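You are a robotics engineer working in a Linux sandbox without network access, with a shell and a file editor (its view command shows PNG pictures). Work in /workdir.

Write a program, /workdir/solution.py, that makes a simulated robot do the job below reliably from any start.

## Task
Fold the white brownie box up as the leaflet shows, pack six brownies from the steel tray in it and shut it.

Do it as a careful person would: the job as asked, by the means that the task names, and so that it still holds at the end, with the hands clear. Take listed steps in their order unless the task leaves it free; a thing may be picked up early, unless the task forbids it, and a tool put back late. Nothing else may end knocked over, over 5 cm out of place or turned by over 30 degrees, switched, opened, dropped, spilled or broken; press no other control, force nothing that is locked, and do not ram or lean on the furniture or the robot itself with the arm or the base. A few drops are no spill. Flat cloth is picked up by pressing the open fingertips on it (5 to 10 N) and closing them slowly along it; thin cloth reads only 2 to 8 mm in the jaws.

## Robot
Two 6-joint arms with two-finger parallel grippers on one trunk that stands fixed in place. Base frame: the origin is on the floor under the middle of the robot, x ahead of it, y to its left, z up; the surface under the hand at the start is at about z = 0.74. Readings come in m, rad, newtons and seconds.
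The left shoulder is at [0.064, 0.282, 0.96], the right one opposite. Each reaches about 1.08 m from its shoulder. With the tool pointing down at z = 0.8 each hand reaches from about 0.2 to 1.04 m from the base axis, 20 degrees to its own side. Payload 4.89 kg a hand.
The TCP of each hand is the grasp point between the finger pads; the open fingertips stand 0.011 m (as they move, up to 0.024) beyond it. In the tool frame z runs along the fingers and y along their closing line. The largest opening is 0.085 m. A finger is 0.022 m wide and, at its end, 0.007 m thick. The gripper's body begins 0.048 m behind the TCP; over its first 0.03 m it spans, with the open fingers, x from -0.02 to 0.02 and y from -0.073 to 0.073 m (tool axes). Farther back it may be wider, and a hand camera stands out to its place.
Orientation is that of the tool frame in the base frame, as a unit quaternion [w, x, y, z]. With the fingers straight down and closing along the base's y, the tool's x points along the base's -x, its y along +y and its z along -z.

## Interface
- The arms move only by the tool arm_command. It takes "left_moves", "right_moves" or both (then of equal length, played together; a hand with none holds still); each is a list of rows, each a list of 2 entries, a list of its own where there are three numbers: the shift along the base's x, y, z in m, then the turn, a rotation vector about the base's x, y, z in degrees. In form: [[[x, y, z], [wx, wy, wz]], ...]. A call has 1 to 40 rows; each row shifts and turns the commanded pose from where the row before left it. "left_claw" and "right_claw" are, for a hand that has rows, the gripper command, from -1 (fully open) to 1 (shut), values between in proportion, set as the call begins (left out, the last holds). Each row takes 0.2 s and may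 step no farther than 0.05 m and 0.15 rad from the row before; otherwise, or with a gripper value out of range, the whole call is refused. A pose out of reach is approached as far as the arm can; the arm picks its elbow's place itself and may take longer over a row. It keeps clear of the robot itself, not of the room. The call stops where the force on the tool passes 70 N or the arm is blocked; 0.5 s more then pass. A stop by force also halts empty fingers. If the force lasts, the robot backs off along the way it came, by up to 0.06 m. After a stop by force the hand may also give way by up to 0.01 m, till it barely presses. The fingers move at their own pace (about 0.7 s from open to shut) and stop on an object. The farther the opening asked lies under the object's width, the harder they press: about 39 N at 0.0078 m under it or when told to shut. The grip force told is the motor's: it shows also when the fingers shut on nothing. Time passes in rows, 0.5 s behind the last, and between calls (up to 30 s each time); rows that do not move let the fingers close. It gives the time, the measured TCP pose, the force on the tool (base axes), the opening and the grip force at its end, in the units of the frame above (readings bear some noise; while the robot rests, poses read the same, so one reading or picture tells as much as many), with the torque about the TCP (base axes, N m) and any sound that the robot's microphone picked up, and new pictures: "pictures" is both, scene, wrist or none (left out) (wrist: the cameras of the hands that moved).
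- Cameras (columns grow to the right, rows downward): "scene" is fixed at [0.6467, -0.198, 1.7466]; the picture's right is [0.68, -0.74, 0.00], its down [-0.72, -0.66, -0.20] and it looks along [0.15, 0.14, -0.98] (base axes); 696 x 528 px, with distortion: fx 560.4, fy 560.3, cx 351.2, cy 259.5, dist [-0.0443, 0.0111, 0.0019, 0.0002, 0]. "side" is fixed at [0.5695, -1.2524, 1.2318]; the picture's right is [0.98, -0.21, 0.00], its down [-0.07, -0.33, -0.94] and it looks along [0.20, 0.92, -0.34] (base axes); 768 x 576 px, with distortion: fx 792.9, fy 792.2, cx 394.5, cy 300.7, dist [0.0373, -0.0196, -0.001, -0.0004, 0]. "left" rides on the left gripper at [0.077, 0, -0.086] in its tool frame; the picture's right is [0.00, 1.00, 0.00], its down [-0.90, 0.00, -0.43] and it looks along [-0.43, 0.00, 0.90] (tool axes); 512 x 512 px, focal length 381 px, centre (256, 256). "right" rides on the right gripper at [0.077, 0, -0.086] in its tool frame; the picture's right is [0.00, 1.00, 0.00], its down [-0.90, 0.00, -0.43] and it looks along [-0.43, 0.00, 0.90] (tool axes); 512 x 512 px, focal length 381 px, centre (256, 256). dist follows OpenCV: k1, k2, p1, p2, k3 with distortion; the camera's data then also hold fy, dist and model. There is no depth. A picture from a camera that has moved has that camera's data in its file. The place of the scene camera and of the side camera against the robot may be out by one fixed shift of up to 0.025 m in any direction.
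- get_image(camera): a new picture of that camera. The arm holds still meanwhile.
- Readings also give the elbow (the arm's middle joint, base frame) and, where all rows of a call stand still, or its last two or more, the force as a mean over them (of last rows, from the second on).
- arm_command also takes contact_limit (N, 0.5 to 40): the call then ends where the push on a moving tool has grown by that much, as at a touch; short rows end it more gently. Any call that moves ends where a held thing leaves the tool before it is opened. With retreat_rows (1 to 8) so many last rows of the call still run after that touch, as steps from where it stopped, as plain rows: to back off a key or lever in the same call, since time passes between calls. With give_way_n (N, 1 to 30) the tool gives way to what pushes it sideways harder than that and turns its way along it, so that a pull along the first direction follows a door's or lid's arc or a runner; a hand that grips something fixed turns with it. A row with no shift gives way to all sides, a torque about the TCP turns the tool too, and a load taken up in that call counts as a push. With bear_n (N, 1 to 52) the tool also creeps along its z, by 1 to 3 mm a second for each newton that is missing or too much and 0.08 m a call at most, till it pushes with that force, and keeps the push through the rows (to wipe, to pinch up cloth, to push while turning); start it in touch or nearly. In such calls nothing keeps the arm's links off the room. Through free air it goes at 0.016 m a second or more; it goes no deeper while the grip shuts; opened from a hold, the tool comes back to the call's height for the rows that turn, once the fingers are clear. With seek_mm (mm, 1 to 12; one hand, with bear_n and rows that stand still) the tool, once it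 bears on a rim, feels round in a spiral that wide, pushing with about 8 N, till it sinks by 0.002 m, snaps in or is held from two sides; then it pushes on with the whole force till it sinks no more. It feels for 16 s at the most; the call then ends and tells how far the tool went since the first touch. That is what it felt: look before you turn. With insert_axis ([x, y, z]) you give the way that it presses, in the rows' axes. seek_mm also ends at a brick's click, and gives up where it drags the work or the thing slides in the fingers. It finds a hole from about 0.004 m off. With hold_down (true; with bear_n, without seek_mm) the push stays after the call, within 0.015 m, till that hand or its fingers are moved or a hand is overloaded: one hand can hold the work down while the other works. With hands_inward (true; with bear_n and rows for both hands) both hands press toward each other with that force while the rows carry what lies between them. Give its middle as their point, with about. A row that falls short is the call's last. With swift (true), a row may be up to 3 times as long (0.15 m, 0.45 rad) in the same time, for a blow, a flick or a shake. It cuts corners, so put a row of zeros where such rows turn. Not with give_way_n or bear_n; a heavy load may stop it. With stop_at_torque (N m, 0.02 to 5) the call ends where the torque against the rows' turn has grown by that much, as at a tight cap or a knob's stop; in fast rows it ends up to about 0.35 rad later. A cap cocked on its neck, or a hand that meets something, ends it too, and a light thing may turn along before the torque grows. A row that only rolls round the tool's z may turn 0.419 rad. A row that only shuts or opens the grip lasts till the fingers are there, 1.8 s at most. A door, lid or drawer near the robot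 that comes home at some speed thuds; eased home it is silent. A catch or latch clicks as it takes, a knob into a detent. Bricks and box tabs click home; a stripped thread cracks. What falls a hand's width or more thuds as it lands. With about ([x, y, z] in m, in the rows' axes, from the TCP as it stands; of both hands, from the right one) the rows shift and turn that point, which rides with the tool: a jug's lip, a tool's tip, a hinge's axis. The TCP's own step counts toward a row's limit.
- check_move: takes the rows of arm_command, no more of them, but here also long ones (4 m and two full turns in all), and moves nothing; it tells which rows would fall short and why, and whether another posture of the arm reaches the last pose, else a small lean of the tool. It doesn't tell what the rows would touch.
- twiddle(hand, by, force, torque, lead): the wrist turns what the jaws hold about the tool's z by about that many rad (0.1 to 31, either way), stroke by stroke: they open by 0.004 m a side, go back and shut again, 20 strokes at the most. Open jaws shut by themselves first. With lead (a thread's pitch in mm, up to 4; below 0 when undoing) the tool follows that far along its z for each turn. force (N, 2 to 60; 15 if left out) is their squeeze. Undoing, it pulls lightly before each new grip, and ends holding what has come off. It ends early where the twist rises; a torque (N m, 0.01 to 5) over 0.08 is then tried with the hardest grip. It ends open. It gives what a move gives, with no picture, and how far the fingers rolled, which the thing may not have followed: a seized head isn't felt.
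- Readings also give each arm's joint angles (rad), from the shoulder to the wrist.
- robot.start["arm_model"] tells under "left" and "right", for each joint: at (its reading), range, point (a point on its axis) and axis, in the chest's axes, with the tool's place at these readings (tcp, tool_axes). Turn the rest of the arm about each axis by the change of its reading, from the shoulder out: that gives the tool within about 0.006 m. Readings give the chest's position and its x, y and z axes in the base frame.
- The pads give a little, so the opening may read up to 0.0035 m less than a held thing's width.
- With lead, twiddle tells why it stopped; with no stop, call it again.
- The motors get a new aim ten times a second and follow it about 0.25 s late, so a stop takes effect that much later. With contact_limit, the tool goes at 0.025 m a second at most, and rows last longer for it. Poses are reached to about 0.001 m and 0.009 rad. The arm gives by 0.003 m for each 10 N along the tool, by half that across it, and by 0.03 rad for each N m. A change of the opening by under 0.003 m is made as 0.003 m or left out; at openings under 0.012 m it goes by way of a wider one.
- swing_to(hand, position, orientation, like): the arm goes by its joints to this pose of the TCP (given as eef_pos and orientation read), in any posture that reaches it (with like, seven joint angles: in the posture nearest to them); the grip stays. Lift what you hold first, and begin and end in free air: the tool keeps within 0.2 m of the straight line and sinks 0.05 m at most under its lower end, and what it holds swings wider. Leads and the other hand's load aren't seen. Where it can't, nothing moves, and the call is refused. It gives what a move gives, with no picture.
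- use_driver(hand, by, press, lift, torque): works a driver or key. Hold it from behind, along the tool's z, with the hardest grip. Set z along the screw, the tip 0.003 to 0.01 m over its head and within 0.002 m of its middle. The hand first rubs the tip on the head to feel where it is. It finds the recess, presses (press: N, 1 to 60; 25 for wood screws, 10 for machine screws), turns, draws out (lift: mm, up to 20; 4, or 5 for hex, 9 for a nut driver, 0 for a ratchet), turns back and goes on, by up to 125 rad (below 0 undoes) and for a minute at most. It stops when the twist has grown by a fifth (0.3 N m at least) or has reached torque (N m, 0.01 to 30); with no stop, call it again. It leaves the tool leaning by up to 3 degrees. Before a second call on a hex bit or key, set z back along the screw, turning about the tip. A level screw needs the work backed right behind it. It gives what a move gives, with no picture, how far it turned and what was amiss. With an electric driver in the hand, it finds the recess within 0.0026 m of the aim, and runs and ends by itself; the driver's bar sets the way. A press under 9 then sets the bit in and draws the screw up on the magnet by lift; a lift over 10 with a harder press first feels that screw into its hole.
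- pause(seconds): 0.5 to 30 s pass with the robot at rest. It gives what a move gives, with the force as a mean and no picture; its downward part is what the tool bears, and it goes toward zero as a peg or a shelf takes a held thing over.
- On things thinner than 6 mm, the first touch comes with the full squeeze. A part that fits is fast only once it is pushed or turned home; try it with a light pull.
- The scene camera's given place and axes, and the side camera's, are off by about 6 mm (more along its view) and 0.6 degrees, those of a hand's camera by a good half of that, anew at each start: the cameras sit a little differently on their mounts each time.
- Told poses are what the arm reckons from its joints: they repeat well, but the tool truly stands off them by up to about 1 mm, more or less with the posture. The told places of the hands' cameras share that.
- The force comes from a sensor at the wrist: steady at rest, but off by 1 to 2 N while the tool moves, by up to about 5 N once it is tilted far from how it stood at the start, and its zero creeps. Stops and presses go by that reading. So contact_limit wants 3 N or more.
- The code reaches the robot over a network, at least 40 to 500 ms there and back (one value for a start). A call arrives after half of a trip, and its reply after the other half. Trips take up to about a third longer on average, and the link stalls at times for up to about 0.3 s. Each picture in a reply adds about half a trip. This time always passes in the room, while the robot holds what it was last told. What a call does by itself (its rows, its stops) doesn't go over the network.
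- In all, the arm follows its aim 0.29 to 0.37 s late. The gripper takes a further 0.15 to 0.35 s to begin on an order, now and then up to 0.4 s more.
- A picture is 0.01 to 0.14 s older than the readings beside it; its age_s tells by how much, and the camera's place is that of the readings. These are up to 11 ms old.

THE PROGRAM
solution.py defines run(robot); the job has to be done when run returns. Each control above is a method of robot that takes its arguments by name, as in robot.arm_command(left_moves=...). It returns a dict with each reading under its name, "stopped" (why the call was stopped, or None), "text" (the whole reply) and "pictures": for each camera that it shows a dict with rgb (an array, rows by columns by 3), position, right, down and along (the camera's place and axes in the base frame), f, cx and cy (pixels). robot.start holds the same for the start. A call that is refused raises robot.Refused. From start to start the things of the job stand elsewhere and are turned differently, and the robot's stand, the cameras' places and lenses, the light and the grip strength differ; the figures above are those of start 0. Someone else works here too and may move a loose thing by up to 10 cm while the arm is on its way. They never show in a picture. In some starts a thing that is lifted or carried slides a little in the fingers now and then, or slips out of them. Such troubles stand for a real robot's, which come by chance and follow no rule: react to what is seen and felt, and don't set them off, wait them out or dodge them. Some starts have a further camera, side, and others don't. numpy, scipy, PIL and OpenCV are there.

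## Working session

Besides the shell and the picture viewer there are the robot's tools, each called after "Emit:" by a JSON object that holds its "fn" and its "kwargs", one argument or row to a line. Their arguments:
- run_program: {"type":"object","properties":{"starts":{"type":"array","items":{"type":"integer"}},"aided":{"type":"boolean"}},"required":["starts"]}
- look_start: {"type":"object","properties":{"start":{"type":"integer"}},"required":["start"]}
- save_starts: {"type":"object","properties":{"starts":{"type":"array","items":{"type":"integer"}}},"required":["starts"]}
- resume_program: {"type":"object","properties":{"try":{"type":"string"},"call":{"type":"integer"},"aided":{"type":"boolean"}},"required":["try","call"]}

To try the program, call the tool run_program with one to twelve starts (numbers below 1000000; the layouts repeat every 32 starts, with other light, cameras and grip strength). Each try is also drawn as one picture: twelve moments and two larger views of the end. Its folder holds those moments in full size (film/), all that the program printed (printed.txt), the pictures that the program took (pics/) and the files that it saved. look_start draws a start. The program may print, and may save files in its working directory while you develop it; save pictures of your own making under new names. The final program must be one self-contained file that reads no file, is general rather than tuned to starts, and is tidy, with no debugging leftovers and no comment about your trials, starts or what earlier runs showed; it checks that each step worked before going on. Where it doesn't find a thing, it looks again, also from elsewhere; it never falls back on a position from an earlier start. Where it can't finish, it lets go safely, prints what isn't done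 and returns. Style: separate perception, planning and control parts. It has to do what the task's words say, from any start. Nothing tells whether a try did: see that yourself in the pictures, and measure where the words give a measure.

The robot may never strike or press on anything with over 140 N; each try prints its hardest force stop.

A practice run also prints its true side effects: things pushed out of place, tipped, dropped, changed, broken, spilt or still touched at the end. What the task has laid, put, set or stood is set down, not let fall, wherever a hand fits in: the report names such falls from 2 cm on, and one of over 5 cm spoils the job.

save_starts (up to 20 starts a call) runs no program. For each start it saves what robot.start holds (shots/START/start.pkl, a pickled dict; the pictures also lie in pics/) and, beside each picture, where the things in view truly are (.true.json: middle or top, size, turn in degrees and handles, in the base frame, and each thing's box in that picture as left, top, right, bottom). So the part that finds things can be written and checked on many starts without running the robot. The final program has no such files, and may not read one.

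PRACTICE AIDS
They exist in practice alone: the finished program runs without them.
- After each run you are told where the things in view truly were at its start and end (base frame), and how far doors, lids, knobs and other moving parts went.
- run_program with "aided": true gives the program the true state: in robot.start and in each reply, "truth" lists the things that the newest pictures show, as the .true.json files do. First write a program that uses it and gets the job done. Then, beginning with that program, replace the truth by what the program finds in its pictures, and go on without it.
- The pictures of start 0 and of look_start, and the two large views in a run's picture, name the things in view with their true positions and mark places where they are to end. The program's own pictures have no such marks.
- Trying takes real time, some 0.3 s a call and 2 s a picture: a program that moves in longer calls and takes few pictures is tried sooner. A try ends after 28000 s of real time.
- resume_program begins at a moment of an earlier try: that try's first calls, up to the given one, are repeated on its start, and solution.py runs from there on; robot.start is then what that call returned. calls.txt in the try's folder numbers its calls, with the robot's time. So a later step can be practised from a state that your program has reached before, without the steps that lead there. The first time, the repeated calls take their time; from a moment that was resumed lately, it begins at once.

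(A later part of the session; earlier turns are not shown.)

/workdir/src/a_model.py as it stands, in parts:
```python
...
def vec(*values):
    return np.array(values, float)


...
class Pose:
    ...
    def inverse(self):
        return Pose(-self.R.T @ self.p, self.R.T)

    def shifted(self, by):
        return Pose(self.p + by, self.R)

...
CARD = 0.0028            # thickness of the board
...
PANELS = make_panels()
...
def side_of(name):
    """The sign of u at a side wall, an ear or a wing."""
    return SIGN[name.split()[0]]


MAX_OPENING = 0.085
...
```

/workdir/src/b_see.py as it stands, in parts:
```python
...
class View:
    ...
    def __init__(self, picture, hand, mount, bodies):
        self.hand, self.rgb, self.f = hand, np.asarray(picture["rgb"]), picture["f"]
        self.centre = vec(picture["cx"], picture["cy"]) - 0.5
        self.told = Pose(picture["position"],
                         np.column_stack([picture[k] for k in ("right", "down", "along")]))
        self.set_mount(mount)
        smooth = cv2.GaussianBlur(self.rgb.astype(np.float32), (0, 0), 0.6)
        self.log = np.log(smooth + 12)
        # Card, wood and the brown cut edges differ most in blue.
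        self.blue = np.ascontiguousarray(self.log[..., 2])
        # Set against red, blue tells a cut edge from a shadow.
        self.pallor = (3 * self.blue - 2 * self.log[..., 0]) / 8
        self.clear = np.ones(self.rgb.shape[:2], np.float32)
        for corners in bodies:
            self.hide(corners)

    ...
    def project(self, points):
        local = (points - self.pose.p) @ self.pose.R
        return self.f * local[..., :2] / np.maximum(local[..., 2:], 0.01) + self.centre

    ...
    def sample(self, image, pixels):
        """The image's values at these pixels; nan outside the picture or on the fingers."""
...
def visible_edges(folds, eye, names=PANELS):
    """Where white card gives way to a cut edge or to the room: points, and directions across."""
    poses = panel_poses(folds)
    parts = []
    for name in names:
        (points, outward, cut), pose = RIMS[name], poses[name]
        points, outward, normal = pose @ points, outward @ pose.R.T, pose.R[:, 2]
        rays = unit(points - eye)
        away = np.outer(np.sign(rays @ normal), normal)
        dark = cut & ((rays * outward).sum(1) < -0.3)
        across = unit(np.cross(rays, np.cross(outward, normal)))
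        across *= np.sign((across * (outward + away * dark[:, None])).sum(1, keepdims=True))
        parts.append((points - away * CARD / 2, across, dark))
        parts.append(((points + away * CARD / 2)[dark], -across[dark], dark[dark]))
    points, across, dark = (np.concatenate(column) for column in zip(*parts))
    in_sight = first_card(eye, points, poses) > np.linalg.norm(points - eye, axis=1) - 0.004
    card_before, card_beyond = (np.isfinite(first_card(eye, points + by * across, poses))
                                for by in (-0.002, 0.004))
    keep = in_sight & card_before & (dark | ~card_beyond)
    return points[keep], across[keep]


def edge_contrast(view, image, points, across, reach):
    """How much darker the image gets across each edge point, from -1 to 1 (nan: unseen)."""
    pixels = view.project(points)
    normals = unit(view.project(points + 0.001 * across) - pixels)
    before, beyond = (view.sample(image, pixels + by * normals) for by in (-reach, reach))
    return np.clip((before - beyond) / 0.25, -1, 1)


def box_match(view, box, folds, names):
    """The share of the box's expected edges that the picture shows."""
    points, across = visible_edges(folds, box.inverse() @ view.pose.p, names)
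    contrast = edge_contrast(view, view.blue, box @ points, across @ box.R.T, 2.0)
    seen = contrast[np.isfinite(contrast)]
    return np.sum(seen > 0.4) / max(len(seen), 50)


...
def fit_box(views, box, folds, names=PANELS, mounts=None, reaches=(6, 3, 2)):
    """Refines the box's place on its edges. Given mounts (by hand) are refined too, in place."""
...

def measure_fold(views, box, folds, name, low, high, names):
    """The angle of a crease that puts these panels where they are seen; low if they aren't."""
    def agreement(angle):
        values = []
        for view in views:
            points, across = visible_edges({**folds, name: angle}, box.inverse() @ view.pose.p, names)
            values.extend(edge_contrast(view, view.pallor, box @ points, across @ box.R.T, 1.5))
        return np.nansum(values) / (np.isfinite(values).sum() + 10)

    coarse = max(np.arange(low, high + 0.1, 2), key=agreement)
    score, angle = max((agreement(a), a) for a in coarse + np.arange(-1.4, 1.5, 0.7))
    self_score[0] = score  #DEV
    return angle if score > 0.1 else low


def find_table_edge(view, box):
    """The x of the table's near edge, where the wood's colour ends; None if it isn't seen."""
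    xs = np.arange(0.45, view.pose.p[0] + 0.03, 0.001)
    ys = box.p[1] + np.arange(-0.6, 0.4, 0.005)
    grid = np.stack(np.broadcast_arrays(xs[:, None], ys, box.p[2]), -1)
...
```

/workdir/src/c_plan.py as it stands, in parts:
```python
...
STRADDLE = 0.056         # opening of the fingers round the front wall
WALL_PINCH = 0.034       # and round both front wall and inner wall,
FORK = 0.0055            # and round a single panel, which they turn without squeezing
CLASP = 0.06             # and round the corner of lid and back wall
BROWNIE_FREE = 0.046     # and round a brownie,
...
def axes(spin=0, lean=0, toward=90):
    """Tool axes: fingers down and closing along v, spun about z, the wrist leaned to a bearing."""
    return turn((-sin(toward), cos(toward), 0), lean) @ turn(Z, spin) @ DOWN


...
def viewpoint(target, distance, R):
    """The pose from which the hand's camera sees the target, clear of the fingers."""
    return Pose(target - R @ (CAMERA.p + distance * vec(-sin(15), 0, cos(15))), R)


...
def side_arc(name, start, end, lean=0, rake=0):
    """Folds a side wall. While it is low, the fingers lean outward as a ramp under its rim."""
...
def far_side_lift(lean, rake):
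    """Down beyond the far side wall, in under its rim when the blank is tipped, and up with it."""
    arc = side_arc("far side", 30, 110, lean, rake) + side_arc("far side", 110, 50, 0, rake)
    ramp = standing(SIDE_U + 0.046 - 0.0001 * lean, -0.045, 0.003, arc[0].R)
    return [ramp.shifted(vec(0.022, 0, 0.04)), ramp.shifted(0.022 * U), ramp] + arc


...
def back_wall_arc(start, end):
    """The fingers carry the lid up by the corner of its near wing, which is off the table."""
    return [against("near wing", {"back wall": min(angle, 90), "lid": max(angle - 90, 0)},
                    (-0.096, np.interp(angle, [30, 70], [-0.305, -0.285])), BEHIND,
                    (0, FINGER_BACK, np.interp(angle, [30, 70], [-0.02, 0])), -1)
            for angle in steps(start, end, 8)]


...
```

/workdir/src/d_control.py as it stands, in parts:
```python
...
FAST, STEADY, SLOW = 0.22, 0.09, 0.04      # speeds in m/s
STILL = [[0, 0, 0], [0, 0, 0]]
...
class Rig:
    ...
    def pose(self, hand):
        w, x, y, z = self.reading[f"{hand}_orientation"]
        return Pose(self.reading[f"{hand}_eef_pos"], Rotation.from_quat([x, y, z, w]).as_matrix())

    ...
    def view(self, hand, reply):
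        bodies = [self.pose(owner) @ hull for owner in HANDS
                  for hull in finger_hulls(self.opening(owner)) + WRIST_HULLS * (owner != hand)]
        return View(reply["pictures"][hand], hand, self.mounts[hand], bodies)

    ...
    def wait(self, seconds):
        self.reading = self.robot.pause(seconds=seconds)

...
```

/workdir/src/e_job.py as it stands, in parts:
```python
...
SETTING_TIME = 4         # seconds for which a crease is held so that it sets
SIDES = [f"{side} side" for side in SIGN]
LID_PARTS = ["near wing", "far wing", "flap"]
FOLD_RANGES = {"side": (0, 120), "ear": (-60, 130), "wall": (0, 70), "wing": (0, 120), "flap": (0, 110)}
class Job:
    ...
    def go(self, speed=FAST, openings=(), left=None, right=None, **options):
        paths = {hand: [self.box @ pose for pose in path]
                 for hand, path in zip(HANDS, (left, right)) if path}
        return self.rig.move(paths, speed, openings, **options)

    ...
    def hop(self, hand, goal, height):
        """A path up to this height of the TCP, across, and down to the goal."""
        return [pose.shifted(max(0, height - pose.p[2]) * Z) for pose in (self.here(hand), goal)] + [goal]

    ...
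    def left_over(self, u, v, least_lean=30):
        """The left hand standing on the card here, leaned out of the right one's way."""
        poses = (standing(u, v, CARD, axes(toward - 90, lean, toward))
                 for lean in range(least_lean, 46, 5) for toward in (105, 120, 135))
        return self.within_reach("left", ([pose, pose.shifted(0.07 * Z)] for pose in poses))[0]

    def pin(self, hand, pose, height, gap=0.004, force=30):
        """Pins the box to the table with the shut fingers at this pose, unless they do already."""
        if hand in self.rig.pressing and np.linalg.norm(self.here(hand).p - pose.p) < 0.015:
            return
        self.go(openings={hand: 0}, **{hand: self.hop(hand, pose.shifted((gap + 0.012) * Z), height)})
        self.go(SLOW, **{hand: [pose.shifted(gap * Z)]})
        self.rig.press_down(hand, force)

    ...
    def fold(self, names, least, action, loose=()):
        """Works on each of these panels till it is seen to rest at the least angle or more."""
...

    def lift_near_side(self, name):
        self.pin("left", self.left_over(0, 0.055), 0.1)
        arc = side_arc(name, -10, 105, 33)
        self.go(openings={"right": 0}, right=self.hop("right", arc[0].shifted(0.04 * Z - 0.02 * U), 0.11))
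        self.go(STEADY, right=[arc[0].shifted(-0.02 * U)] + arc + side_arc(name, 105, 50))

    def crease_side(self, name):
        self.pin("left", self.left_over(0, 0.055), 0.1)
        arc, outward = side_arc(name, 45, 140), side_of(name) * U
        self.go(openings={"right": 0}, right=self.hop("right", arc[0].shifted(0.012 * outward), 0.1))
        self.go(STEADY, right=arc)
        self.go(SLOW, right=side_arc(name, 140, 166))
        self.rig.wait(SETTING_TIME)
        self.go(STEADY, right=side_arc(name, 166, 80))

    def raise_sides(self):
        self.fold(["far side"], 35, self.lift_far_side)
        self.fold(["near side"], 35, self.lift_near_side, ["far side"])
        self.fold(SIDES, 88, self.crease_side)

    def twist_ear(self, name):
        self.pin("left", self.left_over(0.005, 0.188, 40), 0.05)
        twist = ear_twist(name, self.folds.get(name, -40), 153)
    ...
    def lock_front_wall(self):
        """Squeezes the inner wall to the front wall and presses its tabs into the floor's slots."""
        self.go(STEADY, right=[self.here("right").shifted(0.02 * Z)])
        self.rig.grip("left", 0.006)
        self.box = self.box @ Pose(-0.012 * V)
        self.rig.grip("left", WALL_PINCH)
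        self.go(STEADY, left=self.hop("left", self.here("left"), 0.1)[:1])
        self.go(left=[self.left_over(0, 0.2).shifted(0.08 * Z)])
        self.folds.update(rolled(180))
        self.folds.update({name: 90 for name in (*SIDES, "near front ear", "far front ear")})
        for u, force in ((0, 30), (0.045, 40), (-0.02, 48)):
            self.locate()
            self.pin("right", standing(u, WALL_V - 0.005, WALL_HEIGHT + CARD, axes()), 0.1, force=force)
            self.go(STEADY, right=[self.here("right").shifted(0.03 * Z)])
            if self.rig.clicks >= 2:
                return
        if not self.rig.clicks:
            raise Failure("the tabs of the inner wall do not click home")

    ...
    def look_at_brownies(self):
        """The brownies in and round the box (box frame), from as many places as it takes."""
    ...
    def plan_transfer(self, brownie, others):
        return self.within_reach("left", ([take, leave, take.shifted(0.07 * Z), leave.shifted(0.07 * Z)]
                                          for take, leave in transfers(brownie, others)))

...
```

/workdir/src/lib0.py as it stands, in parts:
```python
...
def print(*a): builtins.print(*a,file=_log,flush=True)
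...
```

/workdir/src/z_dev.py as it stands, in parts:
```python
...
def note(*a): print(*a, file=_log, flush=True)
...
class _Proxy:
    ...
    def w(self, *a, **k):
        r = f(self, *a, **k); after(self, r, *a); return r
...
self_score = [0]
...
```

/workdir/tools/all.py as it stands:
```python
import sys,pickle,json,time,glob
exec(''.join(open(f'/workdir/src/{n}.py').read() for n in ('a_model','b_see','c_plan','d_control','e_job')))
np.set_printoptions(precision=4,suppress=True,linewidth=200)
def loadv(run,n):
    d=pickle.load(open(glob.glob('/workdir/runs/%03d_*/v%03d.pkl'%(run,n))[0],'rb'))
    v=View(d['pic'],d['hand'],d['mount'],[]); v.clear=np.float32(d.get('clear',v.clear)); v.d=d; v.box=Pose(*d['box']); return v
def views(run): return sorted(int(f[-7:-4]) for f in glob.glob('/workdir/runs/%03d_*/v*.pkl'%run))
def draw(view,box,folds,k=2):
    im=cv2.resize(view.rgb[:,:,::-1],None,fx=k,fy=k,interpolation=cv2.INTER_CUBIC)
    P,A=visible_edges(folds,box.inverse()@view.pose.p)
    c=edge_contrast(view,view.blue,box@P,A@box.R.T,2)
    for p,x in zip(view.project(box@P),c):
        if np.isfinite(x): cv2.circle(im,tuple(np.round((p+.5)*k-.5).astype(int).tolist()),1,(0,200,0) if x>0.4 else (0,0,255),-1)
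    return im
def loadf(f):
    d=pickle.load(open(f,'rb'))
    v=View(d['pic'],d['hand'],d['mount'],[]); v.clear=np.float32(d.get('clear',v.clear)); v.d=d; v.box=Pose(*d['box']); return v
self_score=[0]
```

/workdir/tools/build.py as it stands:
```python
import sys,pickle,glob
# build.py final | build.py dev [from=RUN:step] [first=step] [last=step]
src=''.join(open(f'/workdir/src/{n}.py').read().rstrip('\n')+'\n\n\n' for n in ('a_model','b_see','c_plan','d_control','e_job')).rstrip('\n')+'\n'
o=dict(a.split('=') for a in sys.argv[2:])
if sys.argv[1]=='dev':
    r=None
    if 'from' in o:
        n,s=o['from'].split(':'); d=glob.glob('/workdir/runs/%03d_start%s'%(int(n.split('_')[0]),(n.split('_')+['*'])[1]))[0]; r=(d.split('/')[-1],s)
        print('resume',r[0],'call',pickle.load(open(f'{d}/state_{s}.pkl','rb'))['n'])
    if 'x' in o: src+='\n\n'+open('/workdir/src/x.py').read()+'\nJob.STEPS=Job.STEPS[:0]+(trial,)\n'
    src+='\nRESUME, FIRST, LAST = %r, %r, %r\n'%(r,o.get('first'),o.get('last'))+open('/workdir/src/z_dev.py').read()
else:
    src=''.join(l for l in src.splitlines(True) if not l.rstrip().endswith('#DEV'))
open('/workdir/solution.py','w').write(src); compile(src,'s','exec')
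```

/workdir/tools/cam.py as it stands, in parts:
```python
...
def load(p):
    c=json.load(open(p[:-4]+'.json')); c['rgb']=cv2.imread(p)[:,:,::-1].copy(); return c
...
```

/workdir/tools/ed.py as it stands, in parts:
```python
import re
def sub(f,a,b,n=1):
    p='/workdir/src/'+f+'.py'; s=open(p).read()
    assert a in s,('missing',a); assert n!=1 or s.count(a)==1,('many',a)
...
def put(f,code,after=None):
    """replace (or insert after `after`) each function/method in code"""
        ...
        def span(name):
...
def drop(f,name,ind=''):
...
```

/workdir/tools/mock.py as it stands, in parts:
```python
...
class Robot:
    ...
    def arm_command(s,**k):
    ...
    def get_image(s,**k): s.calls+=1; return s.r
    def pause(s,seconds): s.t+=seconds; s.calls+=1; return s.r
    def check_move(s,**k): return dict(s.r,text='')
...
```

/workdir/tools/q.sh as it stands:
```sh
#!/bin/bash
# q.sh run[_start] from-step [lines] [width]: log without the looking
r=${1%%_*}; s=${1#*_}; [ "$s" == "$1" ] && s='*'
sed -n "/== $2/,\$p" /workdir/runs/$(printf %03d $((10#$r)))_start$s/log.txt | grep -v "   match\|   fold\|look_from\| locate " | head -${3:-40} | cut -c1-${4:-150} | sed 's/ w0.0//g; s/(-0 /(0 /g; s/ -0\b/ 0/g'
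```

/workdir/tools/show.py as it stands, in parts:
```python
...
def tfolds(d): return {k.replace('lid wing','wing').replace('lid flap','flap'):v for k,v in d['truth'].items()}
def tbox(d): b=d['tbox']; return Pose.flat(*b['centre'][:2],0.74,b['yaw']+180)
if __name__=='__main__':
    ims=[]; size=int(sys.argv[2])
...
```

View /workdir/view/a.png

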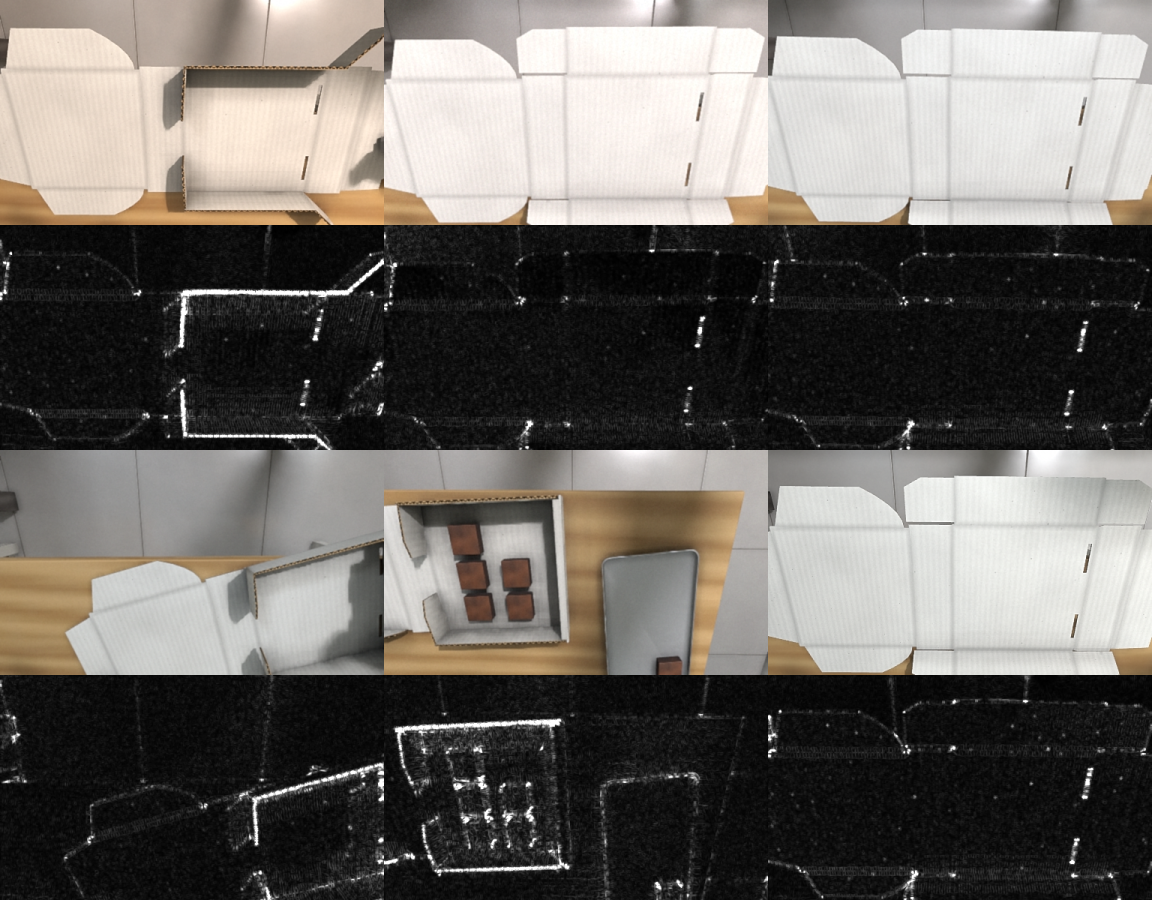

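```bash
cd /workdir && cat > /tmp/e.py <<'E'
exec(open('/workdir/tools/ed.py').read())
sub('b_see','''        self.clear = np.ones(''','''        # The flutes in a cut edge are the only fine pattern on the box.
        corners = cv2.cornerMinEigenVal(np.ascontiguousarray(self.log[..., 0]), 3)
        self.flutes = np.clip(np.sqrt(abs(corners)) / 0.08 - 0.15, 0, 1.5)
        self.clear = np.ones(''')
sub('b_see','''    return points[keep], across[keep]
''','''    return points[keep], across[keep], dark[keep]
''')
sub('b_see','''"""Where white card gives way to a cut edge or to the room: points, and directions across."""''','''"""Where white card ends: points, directions across, and whether a cut edge begins there."""''')
sub('b_see','points, across = visible_edges(folds,','points, across, _ = visible_edges(folds,',0)
E
python3 /tmp/e.py; sed -i 's/P,A=visible_edges/P,A,_=visible_edges/' tools/all.py
cat > tools/t_fold.py <<'E'
exec(open('/workdir/tools/show.py').read().split("if __name__")[0])
from multiprocessing import Pool
NAMES=['near side','far side','near wing','far wing','flap','back wall','near back ear','far back ear','near front ear','far front ear']
def cues(view,box,folds,name,a,names):
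    P,A,D=visible_edges({**folds,name:a},box.inverse()@view.pose.p,names); P=box@P; A=A@box.R.T
    return D,edge_contrast(view,view.pallor,P,A,1.5),edge_contrast(view,view.blue,P,A,1.5),view.sample(view.flutes,view.project(P+CARD/2*A))
def one(f):
    out=[]
    v=loadf(f); folds=tfolds(v.d)
    if v.hand!='right' or not v.d['tbox'] or folds.get('far side',0)<20: return out
    box=fit_box([v],tbox(v.d),folds)
    if box_match(v,box,folds,PANELS)<0.55: return out
    late=folds.get('inner wall',0)>60
    for name in NAMES:
        lo,hi=FOLD_RANGES[name.split()[-1]]
        if name not in folds or late!=(name in('near wing','far wing','flap','back wall')) or not lo-2<=folds[name]<=hi: continue
        if late and (box.inverse()@v.pose.p)[1]>-0.15: continue
        names=[name,'lid'] if name=='back wall' else [name]
        if np.isfinite(cues(v,box,folds,name,folds[name],names)[1]).sum()<8: continue
        As=np.arange(lo,hi+1,1.5); out.append((f[14:],name,folds[name],As,[cues(v,box,folds,name,a,names) for a in As]))
    return out
if sys.argv[1]=='make':
    fs=sorted(sum((glob.glob('/workdir/runs/%s*/v*.pkl'%r) for r in sys.argv[2:]),[]))
    with Pool(8) as p: out=sum(p.map(one,fs),[])
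    pickle.dump(out,open('/tmp/folds.pkl','wb'))
out=pickle.load(open('/tmp/folds.pkl','rb'))
M={'pallor':lambda D,p,b,f:p,'where':lambda D,p,b,f:np.where(D,f,p),'sum':lambda D,p,b,f:p+D*f,'wb':lambda D,p,b,f:np.where(D,f,(p+b)/2),'wb2':lambda D,p,b,f:np.where(D,f,b),'half':lambda D,p,b,f:np.where(D,f+p/2,p),'max':lambda D,p,b,f:np.where(D,np.maximum(f,p),p),'hb':lambda D,p,b,f:np.where(D,f+p/2,(p+b)/2)}
for k,m in M.items():
    bad=[];sc=[];er=[]
    for f,name,t,As,D in out:
        s=[np.nansum(m(*d))/(np.isfinite(m(*d)).sum()+10) for d in D]; a=As[np.argmax(s)]
        if abs(a-t)>4.5: bad.append('%s:%.0f/%.0f(%.2f)'%(''.join(w[0] for w in name.split()),a,t,max(s)))
        else: sc.append(max(s)); er.append(a-t)
    print(k,len(bad),'of',len(out),'score',np.percentile(sc,[0,5,50]).round(2),'rms %.2f'%np.std(er),' '.join(bad)[:330])
E
nproc; time python3 tools/t_fold.py make 02 03 04
```

```text
2
pallor 58 of 476 score [0.02 0.1  0.35] rms 1.33 nfe:112/0(0.00) nfe:102/0(0.00) nfe:117/-42(0.03) nfe:122/-42(0.00) fw:9/1(0.42) nw:40/25(0.22) nw:40/25(0.21) ns:88/0(0.01) nfe:114/0(0.02) nbe:-45/-37(0.06) nfe:88/-37(0.19) nfe:88/-37(0.11) nfe:114/-0(0.02) nbe:-46/-38(0.08) nfe:46/-38(0.17) nfe:50/-38(0.14) nfe:-21/0(0.04) fs:18/47(0.58) nfe:-15/0(0.03) fs:20/46(0.54) fs:20/
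where 61 of 476 score [0.03 0.11 0.47] rms 1.33 nfe:112/0(0.06) nfe:112/0(0.07) nfe:124/-42(0.16) nfe:123/-42(0.10) fw:9/1(0.42) fw:50/54(0.53) nw:40/25(0.38) nw:42/25(0.36) ns:87/0(0.06) nfe:114/0(0.11) nbe:6/-37(0.12) nfe:120/-37(0.20) nfe:117/-37(0.21) nfe:-30/-0(0.01) nbe:88/-38(0.11) nfe:46/-38(0.17) nfe:50/-38(0.14) nfe:-21/0(0.04) fs:18/47(0.58) nfe:-15/0(0.03) fs:20/4
sum 51 of 476 score [0.03 0.11 0.64] rms 1.28 nfe:112/0(0.07) nfe:112/0(0.07) nfe:124/-42(0.17) nfe:122/-42(0.13) fw:9/1(0.42) nw:40/25(0.56) nw:40/25(0.53) ns:88/0(0.06) nfe:114/0(0.13) nbe:6/-37(0.13) nfe:118/-37(0.22) nfe:117/-37(0.24) nfe:114/-0(0.02) nbe:88/-38(0.14) nfe:48/-38(0.17) nfe:114/-38(0.14) nfe:112/0(0.04) nfe:112/0(0.04) fs:18/47(0.58) nfe:112/0(0.03) fs:20
wb 68 of 476 score [0.04 0.28 0.55] rms 1.31 nfe:112/0(0.05) nfe:112/0(0.05) nfe:124/-42(0.21) nfe:123/-42(0.10) fw:10/1(0.59) fw:50/54(0.66) nw:40/25(0.45) nw:42/25(0.43) ns:87/0(0.06) nfe:114/0(0.11) nbe:6/-37(0.12) nfe:88/-37(0.28) nfe:117/-37(0.21) nfe:-30/-0(0.03) nbe:88/-38(0.11) nfe:54/-38(0.26) nfe:56/-38(0.21) nfe:-10/0(0.13) nfe:-21/0(0.14) fs:18/47(0.66) nfe:-15
wb2 85 of 476 score [0.07 0.31 0.67] rms 1.22 nfe:112/0(0.04) ffe:-60/54(0.31) nfe:112/0(0.04) nfe:124/-42(0.25) nfe:123/-42(0.09) fw:10/1(0.77) fw:46/54(0.79) nw:40/25(0.52) nw:42/25(0.50) ns:87/0(0.06) nfe:114/0(0.11) nbe:6/-37(0.12) nfe:88/-37(0.37) nfe:117/-37(0.21) nfe:-30/-0(0.06) nbe:-48/-38(0.14) nfe:75/-38(0.38) nfe:60/-38(0.27) nfe:-10/0(0.23) nfe:-21/0(0.24) fs:1
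half 60 of 476 score [0.03 0.11 0.53] rms 1.29 nfe:112/0(0.06) nfe:112/0(0.07) nfe:124/-42(0.17) nfe:122/-42(0.11) fw:9/1(0.42) fw:50/54(0.53) nw:40/25(0.47) nw:40/25(0.44) ns:88/0(0.05) nfe:114/0(0.12) nbe:6/-37(0.12) nfe:120/-37(0.20) nfe:117/-37(0.23) nfe:-30/-0(0.01) nbe:88/-38(0.13) nfe:46/-38(0.17) nfe:50/-38(0.14) nfe:112/0(0.04) nfe:112/0(0.04) fs:18/47(0.58) nfe:-15
max 59 of 476 score [0.03 0.11 0.53] rms 1.31 nfe:112/0(0.06) nfe:112/0(0.07) nfe:124/-42(0.17) nfe:123/-42(0.11) fw:9/1(0.42) nw:40/25(0.39) nw:42/25(0.37) ns:87/0(0.06) nfe:114/0(0.12) nbe:6/-37(0.12) nfe:120/-37(0.20) nfe:117/-37(0.22) nfe:114/-0(0.02) nbe:88/-38(0.12) nfe:46/-38(0.17) nfe:50/-38(0.14) nfe:112/0(0.04) nfe:112/0(0.04) fs:18/47(0.58) nfe:-15/0(0.03) fs:20/
hb 64 of 476 score [0.04 0.37 0.61] rms 1.25 nfe:112/0(0.05) nfe:112/0(0.05) nfe:124/-42(0.22) nfe:122/-42(0.11) fw:10/1(0.59) fw:50/54(0.66) nw:40/25(0.54) nw:40/25(0.51) ns:88/0(0.05) nfe:114/0(0.12) nbe:6/-37(0.12) nfe:88/-37(0.28) nfe:117/-37(0.23) nfe:-30/-0(0.03) nbe:88/-38(0.13) nfe:54/-38(0.26) nfe:56/-38(0.21) nfe:-10/0(0.13) nfe:-21/0(0.14) fs:18/47(0.66) nfe:-15
real	1m5.245s
user	1m59.786s
sys	0m1.518s
```

```bash
cd /workdir && cat >> tools/t_fold.py <<'E'
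print()
for k in ('pallor','sum','half'):
  m=M[k]
  for name0 in NAMES:
    sc=[];lo=[];bad=[]
    for f,name,t,As,D in out:
        if name!=name0: continue
        s=[np.nansum(m(*d))/(np.isfinite(m(*d)).sum()+10) for d in D]; a=As[np.argmax(s)]
        if abs(a-t)>4.5:
            if max(s)>.2 or t>30: bad.append('%.0f/%.0f(%.2f)'%(a,t,max(s)))
        else: (sc if t>70 else lo).append(max(s))
    if k=='sum': print(k,name0,len(sc),sc and np.percentile(sc,[0,10,50]).round(2),len(lo),lo and np.percentile(lo,[0,10,50]).round(2),' '.join(bad))
E
python3 tools/t_fold.py no | tail -10
```

```text
sum near side 27 [0.62 0.84 0.98] 29 [0.06 0.1  0.16] 
sum far side 47 [0.64 0.73 1.03] 11 [0.58 0.6  0.64] 18/47(0.58) 20/46(0.54) 20/46(0.61) 8/58(0.59) 4/58(0.56) 24/42(0.57) 27/42(0.59) 32/42(0.53) 28/42(0.65) 20/48(0.63) 20/48(0.55) 21/48(0.60) 10/58(0.61) 9/58(0.61) 16/48(0.60) 20/48(0.62)
sum near wing 16 [0.89 0.99 1.  ] 9 [0.15 0.16 0.49] 40/25(0.56) 40/25(0.53)
sum far wing 17 [0.89 0.9  0.93] 13 [0.49 0.5  0.58] 9/1(0.42)
sum flap 0 [] 29 [0.28 0.42 0.53] 
sum back wall 0 [] 31 [0.23 0.29 0.38] 
sum near back ear 18 [0.87 0.96 1.11] 42 [0.1  0.11 0.14] 
sum far back ear 32 [0.82 0.94 1.15] 42 [0.47 0.51 0.6 ] 
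sum near front ear 7 [0.69 0.73 0.98] 16 [0.03 0.06 0.09] 118/-37(0.22) 117/-37(0.24) 117/-43(0.22) 117/-43(0.21)
sum far front ear 7 [0.63 0.65 0.78] 32 [0.3  0.31 0.42] 
```

```bash
cd /workdir && tools/q.sh 44 pack 200 170 | sed -n '1,75p'
```

```text
== pack after call 217 real 572
#218 492s pack R(-37 -216 319.0) F(2 0 0) w85.2 B(0 0 0 y0 t0)
#221 498s transfer L(47 207 102.3) F(0 0 1) w85.2 B(1 2 0 y0 t0)
#223 500s transfer L(47 207 102.3) F(1 0 1) w46.4
#224 501s transfer L(45 207 52.9) F(0 0 1) w46.4
#225 503s transfer L(45 208 31.9) F(0 0 1) w46.4
#226 505s transfer L(45 208 32.2) F(0 0 0) w33.6 stopped in row 1 (left hand): the held thing left the tool
#227 507s transfer L(45 208 101.0) F(0 0 0) w33.6 g1
#228 509s transfer L(46 -32 101.6) F(0 0 0) w33.6 g1
#229 511s transfer L(45 -31 30.8) F(0 0 2) w33.6 g1
#230 513s transfer L(45 -31 30.7) F(0 0 1) w46.4
#231 514s transfer L(45 -31 99.2) F(0 0 0) w46.4
#234 519s transfer L(114 197 101.0) F(0 0 1) w85.2
#236 521s transfer L(114 197 101.0) F(0 0 1) w46.4
#237 523s transfer L(112 198 54.1) F(0 0 1) w46.4
#238 524s transfer L(112 199 31.0) F(0 0 0) w46.4
#239 526s transfer L(112 198 31.4) F(0 0 0) w39.6 g2 stopped in row 1 (left hand): the held thing left the tool
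#240 528s transfer L(112 198 102.1) F(0 0 0) w34.0 g1
#241 530s transfer L(46 28 99.6) F(0 0 1) w34.0 g1
#242 532s transfer L(46 28 31.1) F(0 0 1) w34.0 g1
#243 534s transfer L(46 28 31.3) F(0 0 1) w46.0
#244 535s transfer L(46 28 99.3) F(0 0 0) w46.0
#247 540s transfer L(176 186 102.2) F(1 0 1) w84.8 B(1 3 0 y0 t0)
#249 542s transfer L(176 186 102.1) F(0 0 1) w46.0
#250 544s transfer L(177 188 54.5) F(1 0 1) w46.0
#251 546s transfer L(177 188 32.1) F(0 1 1) w45.6
#252 547s transfer L(177 188 32.3) F(0 0 1) w33.6 g1
#253 549s transfer L(177 188 102.1) F(0 0 0) w33.6 g2
#254 551s transfer L(-6 -31 102.0) F(0 0 -1) w33.6 g1
#255 553s transfer L(-6 -31 31.3) F(1 0 0) w33.6 g2
#256 554s transfer L(-6 -31 31.3) F(1 0 0) w46.4
#257 556s transfer L(-6 -31 100.2) F(0 0 0) w46.4
#260 561s transfer L(55 266 102.1) F(1 0 0) w85.2 B(1 2 0 y0 t0)
#262 563s transfer L(56 266 102.0) F(0 0 1) w46.4
#263 564s transfer L(54 268 53.5) F(0 0 0) w46.4
#264 566s transfer L(53 268 31.4) F(0 0 1) w46.4
#265 568s transfer L(53 268 31.6) F(0 0 2) w34.8 g1 stopped in row 1 (left hand): the held thing left the tool
#266 570s transfer L(54 269 101.8) F(0 0 -1) w33.2 g1
#267 573s transfer L(-3 29 100.1) F(1 0 0) w33.2 g1
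#268 576s transfer L(-3 26 31.4) F(0 0 0) w33.2 g1
#269 577s transfer L(-3 26 31.3) F(0 0 0) w46.4
#270 578s transfer L(-3 26 100.0) F(1 0 0) w46.4
#273 584s transfer L(123 255 100.3) F(1 0 0) w85.2
#275 586s transfer L(123 255 100.7) F(0 0 1) w46.4
#276 587s transfer L(121 256 53.9) F(0 0 1) w46.4
#277 589s transfer L(122 256 31.3) F(0 0 1) w46.4
#278 590s transfer L(122 256 32.0) F(0 0 4) w28.4 g12
#279 591s transfer L(121 256 44.6) F(0 0 0) w33.6 g2 stopped in row 1 (left hand): the held thing left the tool
#280 594s transfer L(-52 -31 100.5) F(1 0 0) w33.2 g1 B(-3 -14 0 y0 t0)
#281 596s transfer L(-52 -31 31.6) F(0 0 1) w33.2 g1
#282 598s transfer L(-52 -31 31.5) F(0 0 0) w46.4
#283 599s transfer L(-52 -31 99.4) F(0 0 0) w46.4
    return self.within_reach("left", ([take, leave, take.shifted(0.07 * Z), leave.shifted(0.07 * Z)]
           ~~~~~~~~~~~~~~~~~^^^^^^^^^^^^^^^^^^^^^^^^^^^^^^^^^^^^^^^^^^^^^^^^^^^^^^^^^^^^^^^^^^^^^^^^
                                      for take, leave in transfers(brownie, others)))
                                      ^^^^^^^^^^^^^^^^^^^^^^^^^^^^^^^^^^^^^^^^^^^^^^^
  File "solution.py", line 912, in within_reach
    raise Failure(f"the work is out of the {hand} hand's reach")
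<run_path>.Failure: the work is out of the left hand's reach

real 694 {'nlw': 91, 'nbe': 98, 'lid': -2, 'bw': 2, 'ns': 90, 'lf': 54, 'flw': 91, 'fbe': 87, 'nfe': 90, 'fs': 90, 'fw': 90, 'wt': 95, 'iw': 84, 'ffe': 90}
```

```bash
cd /workdir && grep -h "w3[0-9]\.[0-9]\|w2[0-9]\.[0-9]" runs/036_start19/log.txt | grep transfer | cut -c1-130 | head -30; python3 - <<'E'
import pickle,glob
d=pickle.load(open(sorted(glob.glob('runs/044_start3/v*.pkl'))[-1],'rb'))
for b in d['brownies']: print(b)
E
ls runs/044_start3 | grep -v pkl; sed -n '55,64p' runs/044_start3/calls.txt | cut -c1-250; cat src/x.py
```

```text
#243 420s transfer L(19 194 31.2) F(-0 0 1) w33.1 g2
#244 422s transfer L(19 195 101.4) F(-0 0 -0) w33.1 g2
#245 424s transfer L(42 -33 101.0) F(-0 0 -0) w33.1 g2
#246 426s transfer L(43 -33 30.8) F(-0 0 0) w33.1 g2
#257 440s transfer L(85 194 32.0) F(0 0 1) w33.1 g2
#258 441s transfer L(85 194 101.5) F(-0 0 -0) w33.1 g1
#259 443s transfer L(42 26 100.0) F(-0 0 0) w33.1 g1
#260 445s transfer L(43 26 31.3) F(-0 0 0) w33.1 g1
#271 458s transfer L(155 190 32.1) F(0 0 1) w33.1 g2
#272 460s transfer L(155 191 101.3) F(0 0 -0) w33.1 g2
#273 462s transfer L(-3 -33 100.1) F(-0 1 0) w33.1 g2
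#274 464s transfer L(-3 -33 31.5) F(-0 -0 0) w33.1 g2
#285 478s transfer L(18 252 33.6) F(-0 2 5) w34.1 g3
#286 479s transfer L(18 252 100.6) F(-0 1 -0) w33.5 g1
#287 481s transfer L(-4 26 100.1) F(-0 1 -0) w33.5 g2
#288 483s transfer L(-3 26 32.0) F(-0 0 2) w33.5 g2 stopped in row 6 (left hand): the held thing left the tool
#299 498s transfer L(87 249 32.9) F(-0 -1 3) w33.1 g1
#300 499s transfer L(87 249 100.8) F(-0 0 -0) w33.1 g1
#301 502s transfer L(-49 -33 100.5) F(-0 0 -0) w33.1 g2
#302 503s transfer L(-48 -34 31.8) F(-1 0 2) w33.1 g3
{'name': 'brownie', 'centre': [0.841, -0.074, 0.752], 'size': [0.036, 0.036, 0.019], 'yaw': -87.0, 'tilt': 0, 'foot_top_z': [0.743, 0.762]}
{'name': 'brownie', 'centre': [0.84, -0.016, 0.752], 'size': [0.036, 0.036, 0.019], 'yaw': -88.0, 'tilt': 0, 'foot_top_z': [0.743, 0.762]}
{'name': 'brownie', 'centre': [0.792, -0.077, 0.752], 'size': [0.036, 0.036, 0.019], 'yaw': -88.0, 'tilt': 0, 'foot_top_z': [0.743, 0.762]}
{'name': 'brownie', 'centre': [0.79, -0.02, 0.752], 'size': [0.036, 0.036, 0.019], 'yaw': -87.0, 'tilt': 0, 'foot_top_z': [0.743, 0.762]}
{'name': 'brownie', 'centre': [0.747, -0.064, 0.752], 'size': [0.036, 0.036, 0.019], 'yaw': -87.0, 'tilt': 0, 'foot_top_z': [0.743, 0.762]}
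{'name': 'brownie', 'centre': [0.977, 0.225, 0.753], 'size': [0.036, 0.036, 0.019], 'yaw': -96.0, 'tilt': 0, 'foot_top_z': [0.744, 0.763]}
calls.txt
film
film.png
log.txt
pics
printed.txt
solution.py
55 108.7 s arm_command
56 108.9 s get_image
57 113.4 s arm_command
58 116.4 s arm_command
59 118.3 s arm_command
60 123.0 s pause
61 125.9 s arm_command
62 128.5 s arm_command
63 131.6 s arm_command
64 133.4 s arm_command
def trial(self):
    arc = side_arc("near", -10, 120, 45)
    self.go(openings={"right": 0}, right=self.hop("right", arc[0].shifted(-0.03 * U), 0.11))
    self.go(STEADY, right=arc)
    for a, t in ((120, 0), (120, 10), (168, 0), (168, 5), (168, 0), (180, 0), (180, 5)):
        note(a, t)
        self.go(STEADY, right=side_arc("near", 110, min(a, 140), 0))
        if a > 140: self.go(SLOW, right=side_arc("near", 140, a, 0) + side_arc("near", a, a, 0))
        if t: self.rig.robot.pause(seconds=t)
        self.go(STEADY, right=side_arc("near", a, 50, 0))
```

```bash
cd /workdir && cat > /tmp/e.py <<'E'
exec(open('/workdir/tools/ed.py').read())
put('b_see','''
def measure_fold(views, box, folds, name, low, high, names):
    """The angle of a crease that puts these panels where they are seen; low if they aren't."""
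    def agreement(angle):
        values = []
        for view in views:
            eye = box.inverse() @ view.pose.p
            points, across, dark = visible_edges({**folds, name: angle}, eye, names)
            points, across = box @ points, across @ box.R.T
            values.extend(edge_contrast(view, view.pallor, points, across, 1.5)
                          + dark * view.sample(view.flutes, view.project(points + CARD / 2 * across)))
        return np.nansum(values) / (np.isfinite(values).sum() + 10)

    coarse = max(np.arange(low, high + 0.1, 2), key=agreement)
    score, angle = max((agreement(a), a) for a in coarse + np.arange(-1.4, 1.5, 0.7))
    self_score[0] = score  #DEV
    # An upright panel shows its flutes from above; a low one may be white on a pale floor.
    return angle if score > np.interp(angle, [60, 75], [0.12, 0.35]) else low
''')
drop('e_job','lift_near_side','    ')
put('e_job','''
    def crease_side(self, name):
        """Folds a side wall right over. The near one is off the table and is taken from below."""
        self.pin("left", self.left_over(0, 0.055), 0.1)
        arc = side_arc(name, -10, 140, 33) if name == "near side" else side_arc(name, 45, 140)
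        beside = arc[0].shifted(0.016 * side_of(name) * U)
        self.go(openings={"right": 0}, right=self.hop("right", beside.shifted(0.03 * Z), 0.11))
        self.go(STEADY, right=[beside] + arc)
        self.go(SLOW, right=side_arc(name, 140, 166))
        self.rig.wait(SETTING_TIME)
        self.go(STEADY, right=side_arc(name, 166, 80))

    def raise_sides(self):
        self.fold(["far side"], 35, self.lift_far_side)
        self.fold(SIDES, 88, self.crease_side)
''')
E
python3 /tmp/e.py
cat > src/x.py <<'E'
def trial(self):
    rig = self.rig; rb = rig.robot.r
    self.go(openings={"right": MAX_OPENING}, right=[viewpoint(vec(0, -0.1, 0), 0.44, axes(0, 20, -90))])
    brownies = self.look_at_brownies()
    brownie = min(brownies, key=lambda place: np.linalg.norm(place.p))
    take, leave, over_take, over_leave = self.plan_transfer(brownie, [o for o in brownies if o is not brownie])
    self.go(left=[over_take])
    r = rb.check_move(left_moves=[STILL]); note(list(r.keys()), r['text'][:200])
    def cmd(w, moving, polls=4):
        t0 = rb.pause(seconds=0.5)['t']
        r = rb.arm_command(left_moves=[[[0, 0, moving], [0, 0, 0]]], left_claw=1 - 2 * w / 85)
        o = ['%.2f:%.1f/%.1f%s' % (r['t'] - t0, 1000 * r['left_grip_width'], r['left_grasp_force'], '!' if r['stopped'] else '')]
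        for _ in range(polls):
            r = rb.get_image(camera='right')
            if 'left_grip_width' not in r: r = rb.pause(seconds=0.5)
            o.append('%.2f:%.1f/%.1f' % (r['t'] - t0, 1000 * r['left_grip_width'], r['left_grasp_force']))
        note(w, moving, *o)
    cmd(46, 0, 0); cmd(33, 0.0005); cmd(46, -0.0005, 0); cmd(33, 0, 2); cmd(46, 0, 0)
    self.go(STEADY, left=[take.shifted(0.022 * Z)]); self.go(SLOW, left=[take], contact_limit=4)
    for k in range(3):
        cmd(38, 0, 0); cmd(33, 0, 3); cmd(46, 0, 0)
    for k in range(3):
        cmd(33, 0.0005); cmd(46, -0.0005, 0)
    for k in range(3):
        cmd(33, 0); cmd(46, 0, 0)
E
python3 tools/build.py dev from=44:pack x=1
```

```text
resume 044_start3 call 217
```

Emit:
{"fn": "resume_program", "kwargs": {
  "try": "044_start3",
  "call": 217,
  "aided": true
}}

```text
start 3: the program ran to its end; ended at 637 s after 137 calls; force stops 0; side effects: none; picture: runs/045_start3/film.png
truly, at the start (base frame, m): white brownie box middle [0.819, -0.061, 0.741], turned 172.0 degrees; brownie middle [0.91, 0.233, 0.753], turned -93.0 degrees; white brownie box inside top [0.818, -0.063, 0.743], turned 172.0 degrees; brownie middle [0.977, 0.226, 0.753], turned -96.0 degrees; brownie middle [0.842, 0.241, 0.753], turned -99.0 degrees; brownie middle [0.836, 0.181, 0.753], turned -96.0 degrees; brownie middle [0.903, 0.174, 0.753], turned -99.0 degrees; brownie middle [0.971, 0.166, 0.753], turned -93.0 degrees; white brownie box right lid wing middle [0.686, -0.28, 0.741], turned to 0.0 degrees (shut 90.0, open 0.0); white brownie box right back ear middle [0.691, -0.163, 0.741], turned to 0.0 degrees (shut 90.0, open 0.0); white brownie box lid middle [0.788, -0.291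, 0.741], turned to 0.0 degrees (shut 90.0, open 0.0); white brownie box back wall middle [0.803, -0.179, 0.741], turned to -0.0 degrees (shut 90.0, open 0.0); white brownie box right side middle [0.707, -0.046, 0.741], turned to -0.0 degrees (shut 90.0, open 0.0); white brownie box lid flap middle [0.774, -0.398, 0.741], turned to 0.0 degrees (shut 90.0, open 0.0); white brownie box left lid wing middle [0.889, -0.308, 0.741], turned to 0.0 degrees (shut 90.0, open 0.0); white brownie box left back ear middle [0.915, -0.193, 0.741], turned to 0.0 degrees (shut 90.0, open 0.0)
truly, at the end (base frame, m): white brownie box middle [0.794, -0.028, 0.741], turned -178.0 degrees; brownie middle [0.909, 0.233, 0.753], turned -93.0 degrees; white brownie box inside top [0.794, -0.03, 0.743], turned -178.0 degrees; brownie middle [0.977, 0.225, 0.753], turned -96.0 degrees; brownie middle [0.842, 0.24, 0.753], turned -99.0 degrees; brownie middle [0.837, 0.178, 0.753], turned -96.0 degrees; brownie middle [0.903, 0.173, 0.753], turned -99.0 degrees; brownie middle [0.971, 0.166, 0.753], turned -93.0 degrees; steel tray middle [0.906, 0.203, 0.745], turned -96.0 degrees; white brownie box left front ear middle [0.848, 0.063, 0.768], turned to 89.6 degrees (shut 90.0, open 0.0); white brownie box front wall middle [0.79, 0.064, 0.768], turned to 89.5 degrees (shut 90.0, open 0.0); white brownie box wall top middle [0.791, 0.061, 0.794], turned to 94.8 degrees (shut 90.0, open 0.0); white brownie box inner wall middle [0.791, 0.057, 0.768], turned to 84.4 degrees (shut 90.0, open 0.0); white brownie box right front ear middle [0.734, 0.058, 0.768], turned to 89.6 degrees (shut 90.0, open 0.0); white brownie box left side middle [0.881, -0.024, 0.768], turned to 90.0 degrees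 (shut 90.0, open 0.0); white brownie box right side middle [0.708, -0.031, 0.768], turned to 90.2 degrees (shut 90.0, open 0.0)
truly, parts that move: white brownie box right lid wing turns from 90 (shut) to 0 (open) degrees: 0 at the start, 0 to 172 on the way, 90.7 at the end; white brownie box right back ear turns from 90 (shut) to 0 (open) degrees: 0 at the start, -43 to 166.7 on the way, 98 at the end; white brownie box lid turns from 90 (shut) to 0 (open) degrees: 0 at the start, -2.4 to 0.1 on the way, -2.4 at the end; white brownie box back wall turns from 90 (shut) to 0 (open) degrees: -0 at the start, -0.5 to 78.5 on the way, 2.2 at the end; white brownie box right side turns from 90 (shut) to 0 (open) degrees: -0 at the start, -0 to 93.3 on the way, 90.2 at the end; white brownie box lid flap turns from 90 (shut) to 0 (open) degrees: 0 at the start, -1.4 to 55.7 on the way, 54.1 at the end; white brownie box left lid wing turns from 90 (shut) to 0 (open) degrees: 0 at the start, 0 to 172 on the way, 91 at the end; white brownie box left back ear turns from 90 (shut) to 0 (open) degrees: 0 at the start, -42.7 to 149.9 on the way, 86.7 at the end
```

```bash
cd /workdir && cut -c1-400 runs/045*/log.txt
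```

```text
== trial after call 217 real 549
#218 492s trial R(-36 -216 319.3) F(1 1 1) w85.2 B(0 0 0 y0 t0) nlw=91 nbe=98 bw=2 ns=90 lf=54 flw=91 fbe=87 nfe=90 fs=90 fw=90 wt=95 iw=84 ffe=90
#219 494s look_from L(38 121 320.1) F(0 -0 0) w85.2 lid=-2
   match 0.78 [ 0.793  -0.0303] 2.3 err [-1.  -2.3]
   match 0.78 [ 0.793  -0.0303] 2.3 err [-1.  -2.3]
#221 497s trial L(48 208 101.4) F(0 -0 1) w85.2 B(1 2 0 y0 t0)
['stopped', 'text', 'every row is in reach', 'truth', 'pictures'] every row is in reach
46 0 1.60:46.4/0.0
33 0.0005 1.50:33.2/0.0 3.10:33.2/0.1 4.70:33.2/0.0 6.20:33.2/0.0 7.80:33.2/0.0
46 -0.0005 1.40:46.4/0.1
33 0 1.50:33.2/0.0 3.00:33.2/0.0 4.60:33.2/0.1
46 0 1.20:46.4/0.0
#222 522s trial L(47 208 53.8) F(0 -0 1) w46.4
#223 523s trial L(47 207 31.6) F(0 1 1) w46.0
38 0 1.40:38.0/0.1
33 0 2.40:33.6/1.5 4.00:33.6/1.7 5.60:33.6/1.4 7.10:33.6/1.5
46 0 1.20:46.4/0.1
38 0 1.50:38.4/0.0
33 0 2.20:33.6/0.3! 3.80:33.2/0.5 5.40:33.2/1.0 7.00:33.2/0.9
46 0 1.40:46.0/0.0
38 0 1.50:38.0/0.1
33 0 2.10:42.4/1.6! 3.60:33.2/0.9 5.20:33.2/0.6 6.80:33.2/0.9
46 0 1.40:46.4/0.1
33 0.0005 2.20:33.6/0.1! 3.80:34.0/1.6 5.40:34.0/0.5 7.00:34.0/0.6 8.60:34.0/1.1
46 -0.0005 1.50:46.0/0.0
33 0.0005 1.40:33.6/1.5 3.00:33.6/0.5 4.60:33.6/1.5 6.20:33.6/1.1 7.80:33.6/0.9
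46 -0.0005 1.50:46.4/0.1
33 0.0005 2.10:33.6/0.0! 3.70:34.0/1.2 5.30:34.0/0.9 6.80:34.0/0.9 8.40:34.0/0.9
46 -0.0005 1.40:46.0/0.1
33 0 1.50:33.6/0.0 3.10:33.2/1.0 4.70:33.2/1.0 6.30:33.2/1.4 7.80:33.2/0.8
46 0 1.40:46.0/0.1
33 0 2.00:33.6/0.8! 3.60:33.6/1.2 5.20:33.6/0.7 6.80:33.6/1.5 8.30:33.6/0.6
46 0 1.40:46.4/0.0
33 0 2.10:33.2/0.1! 3.70:34.0/0.7 5.30:34.0/0.9 6.90:34.0/1.4 8.50:34.0/0.5
46 0 1.40:45.6/0.0
== end after call 223
real 738 {'nlw': 91, 'nbe': 98, 'lid': -2, 'bw': 2, 'ns': 90, 'lf': 54, 'flw': 91, 'fbe': 87, 'nfe': 90, 'fs': 90, 'fw': 90, 'wt': 95, 'iw': 84, 'ffe': 90}
```

```bash
cd /workdir && cat > src/x.py <<'E'
def trial(self):
    rig = self.rig; rb = rig.robot.r
    self.go(openings={"right": MAX_OPENING}, right=[viewpoint(vec(0, -0.1, 0), 0.44, axes(0, 20, -90))])
    brownies = sorted(self.look_at_brownies(), key=lambda place: np.linalg.norm(place.p))
    def cmd(w, polls=3):
        r = rb.arm_command(left_moves=[STILL], left_claw=1 - 2 * w / 85)
        o = ['%.1f/%.1f%s' % (1000 * r['left_grip_width'], r['left_grasp_force'], '!' if r['stopped'] else '')]
        for _ in range(polls):
            r = rb.pause(seconds=0.5)
            o.append('%.1f/%.1f' % (1000 * r['left_grip_width'], r['left_grasp_force']))
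        if polls: note(w, *o)
    for brownie, w in zip(brownies, (32, 31, 30, 29, 27, 24)):
        take, leave, over_take, over_leave = self.plan_transfer(brownie, [o for o in brownies if o is not brownie])
        note((self.box @ brownie).p)
        self.go(openings={"left": 0.046}, left=[over_take])
        self.go(STEADY, left=[take.shifted(0.022 * Z), take])
        for k in range(2): cmd(w); cmd(46, 0)
        self.go(left=[over_take])
    self.look_at_brownies()
E
python3 tools/build.py dev from=44:pack x=1
```

```text
resume 044_start3 call 217
```

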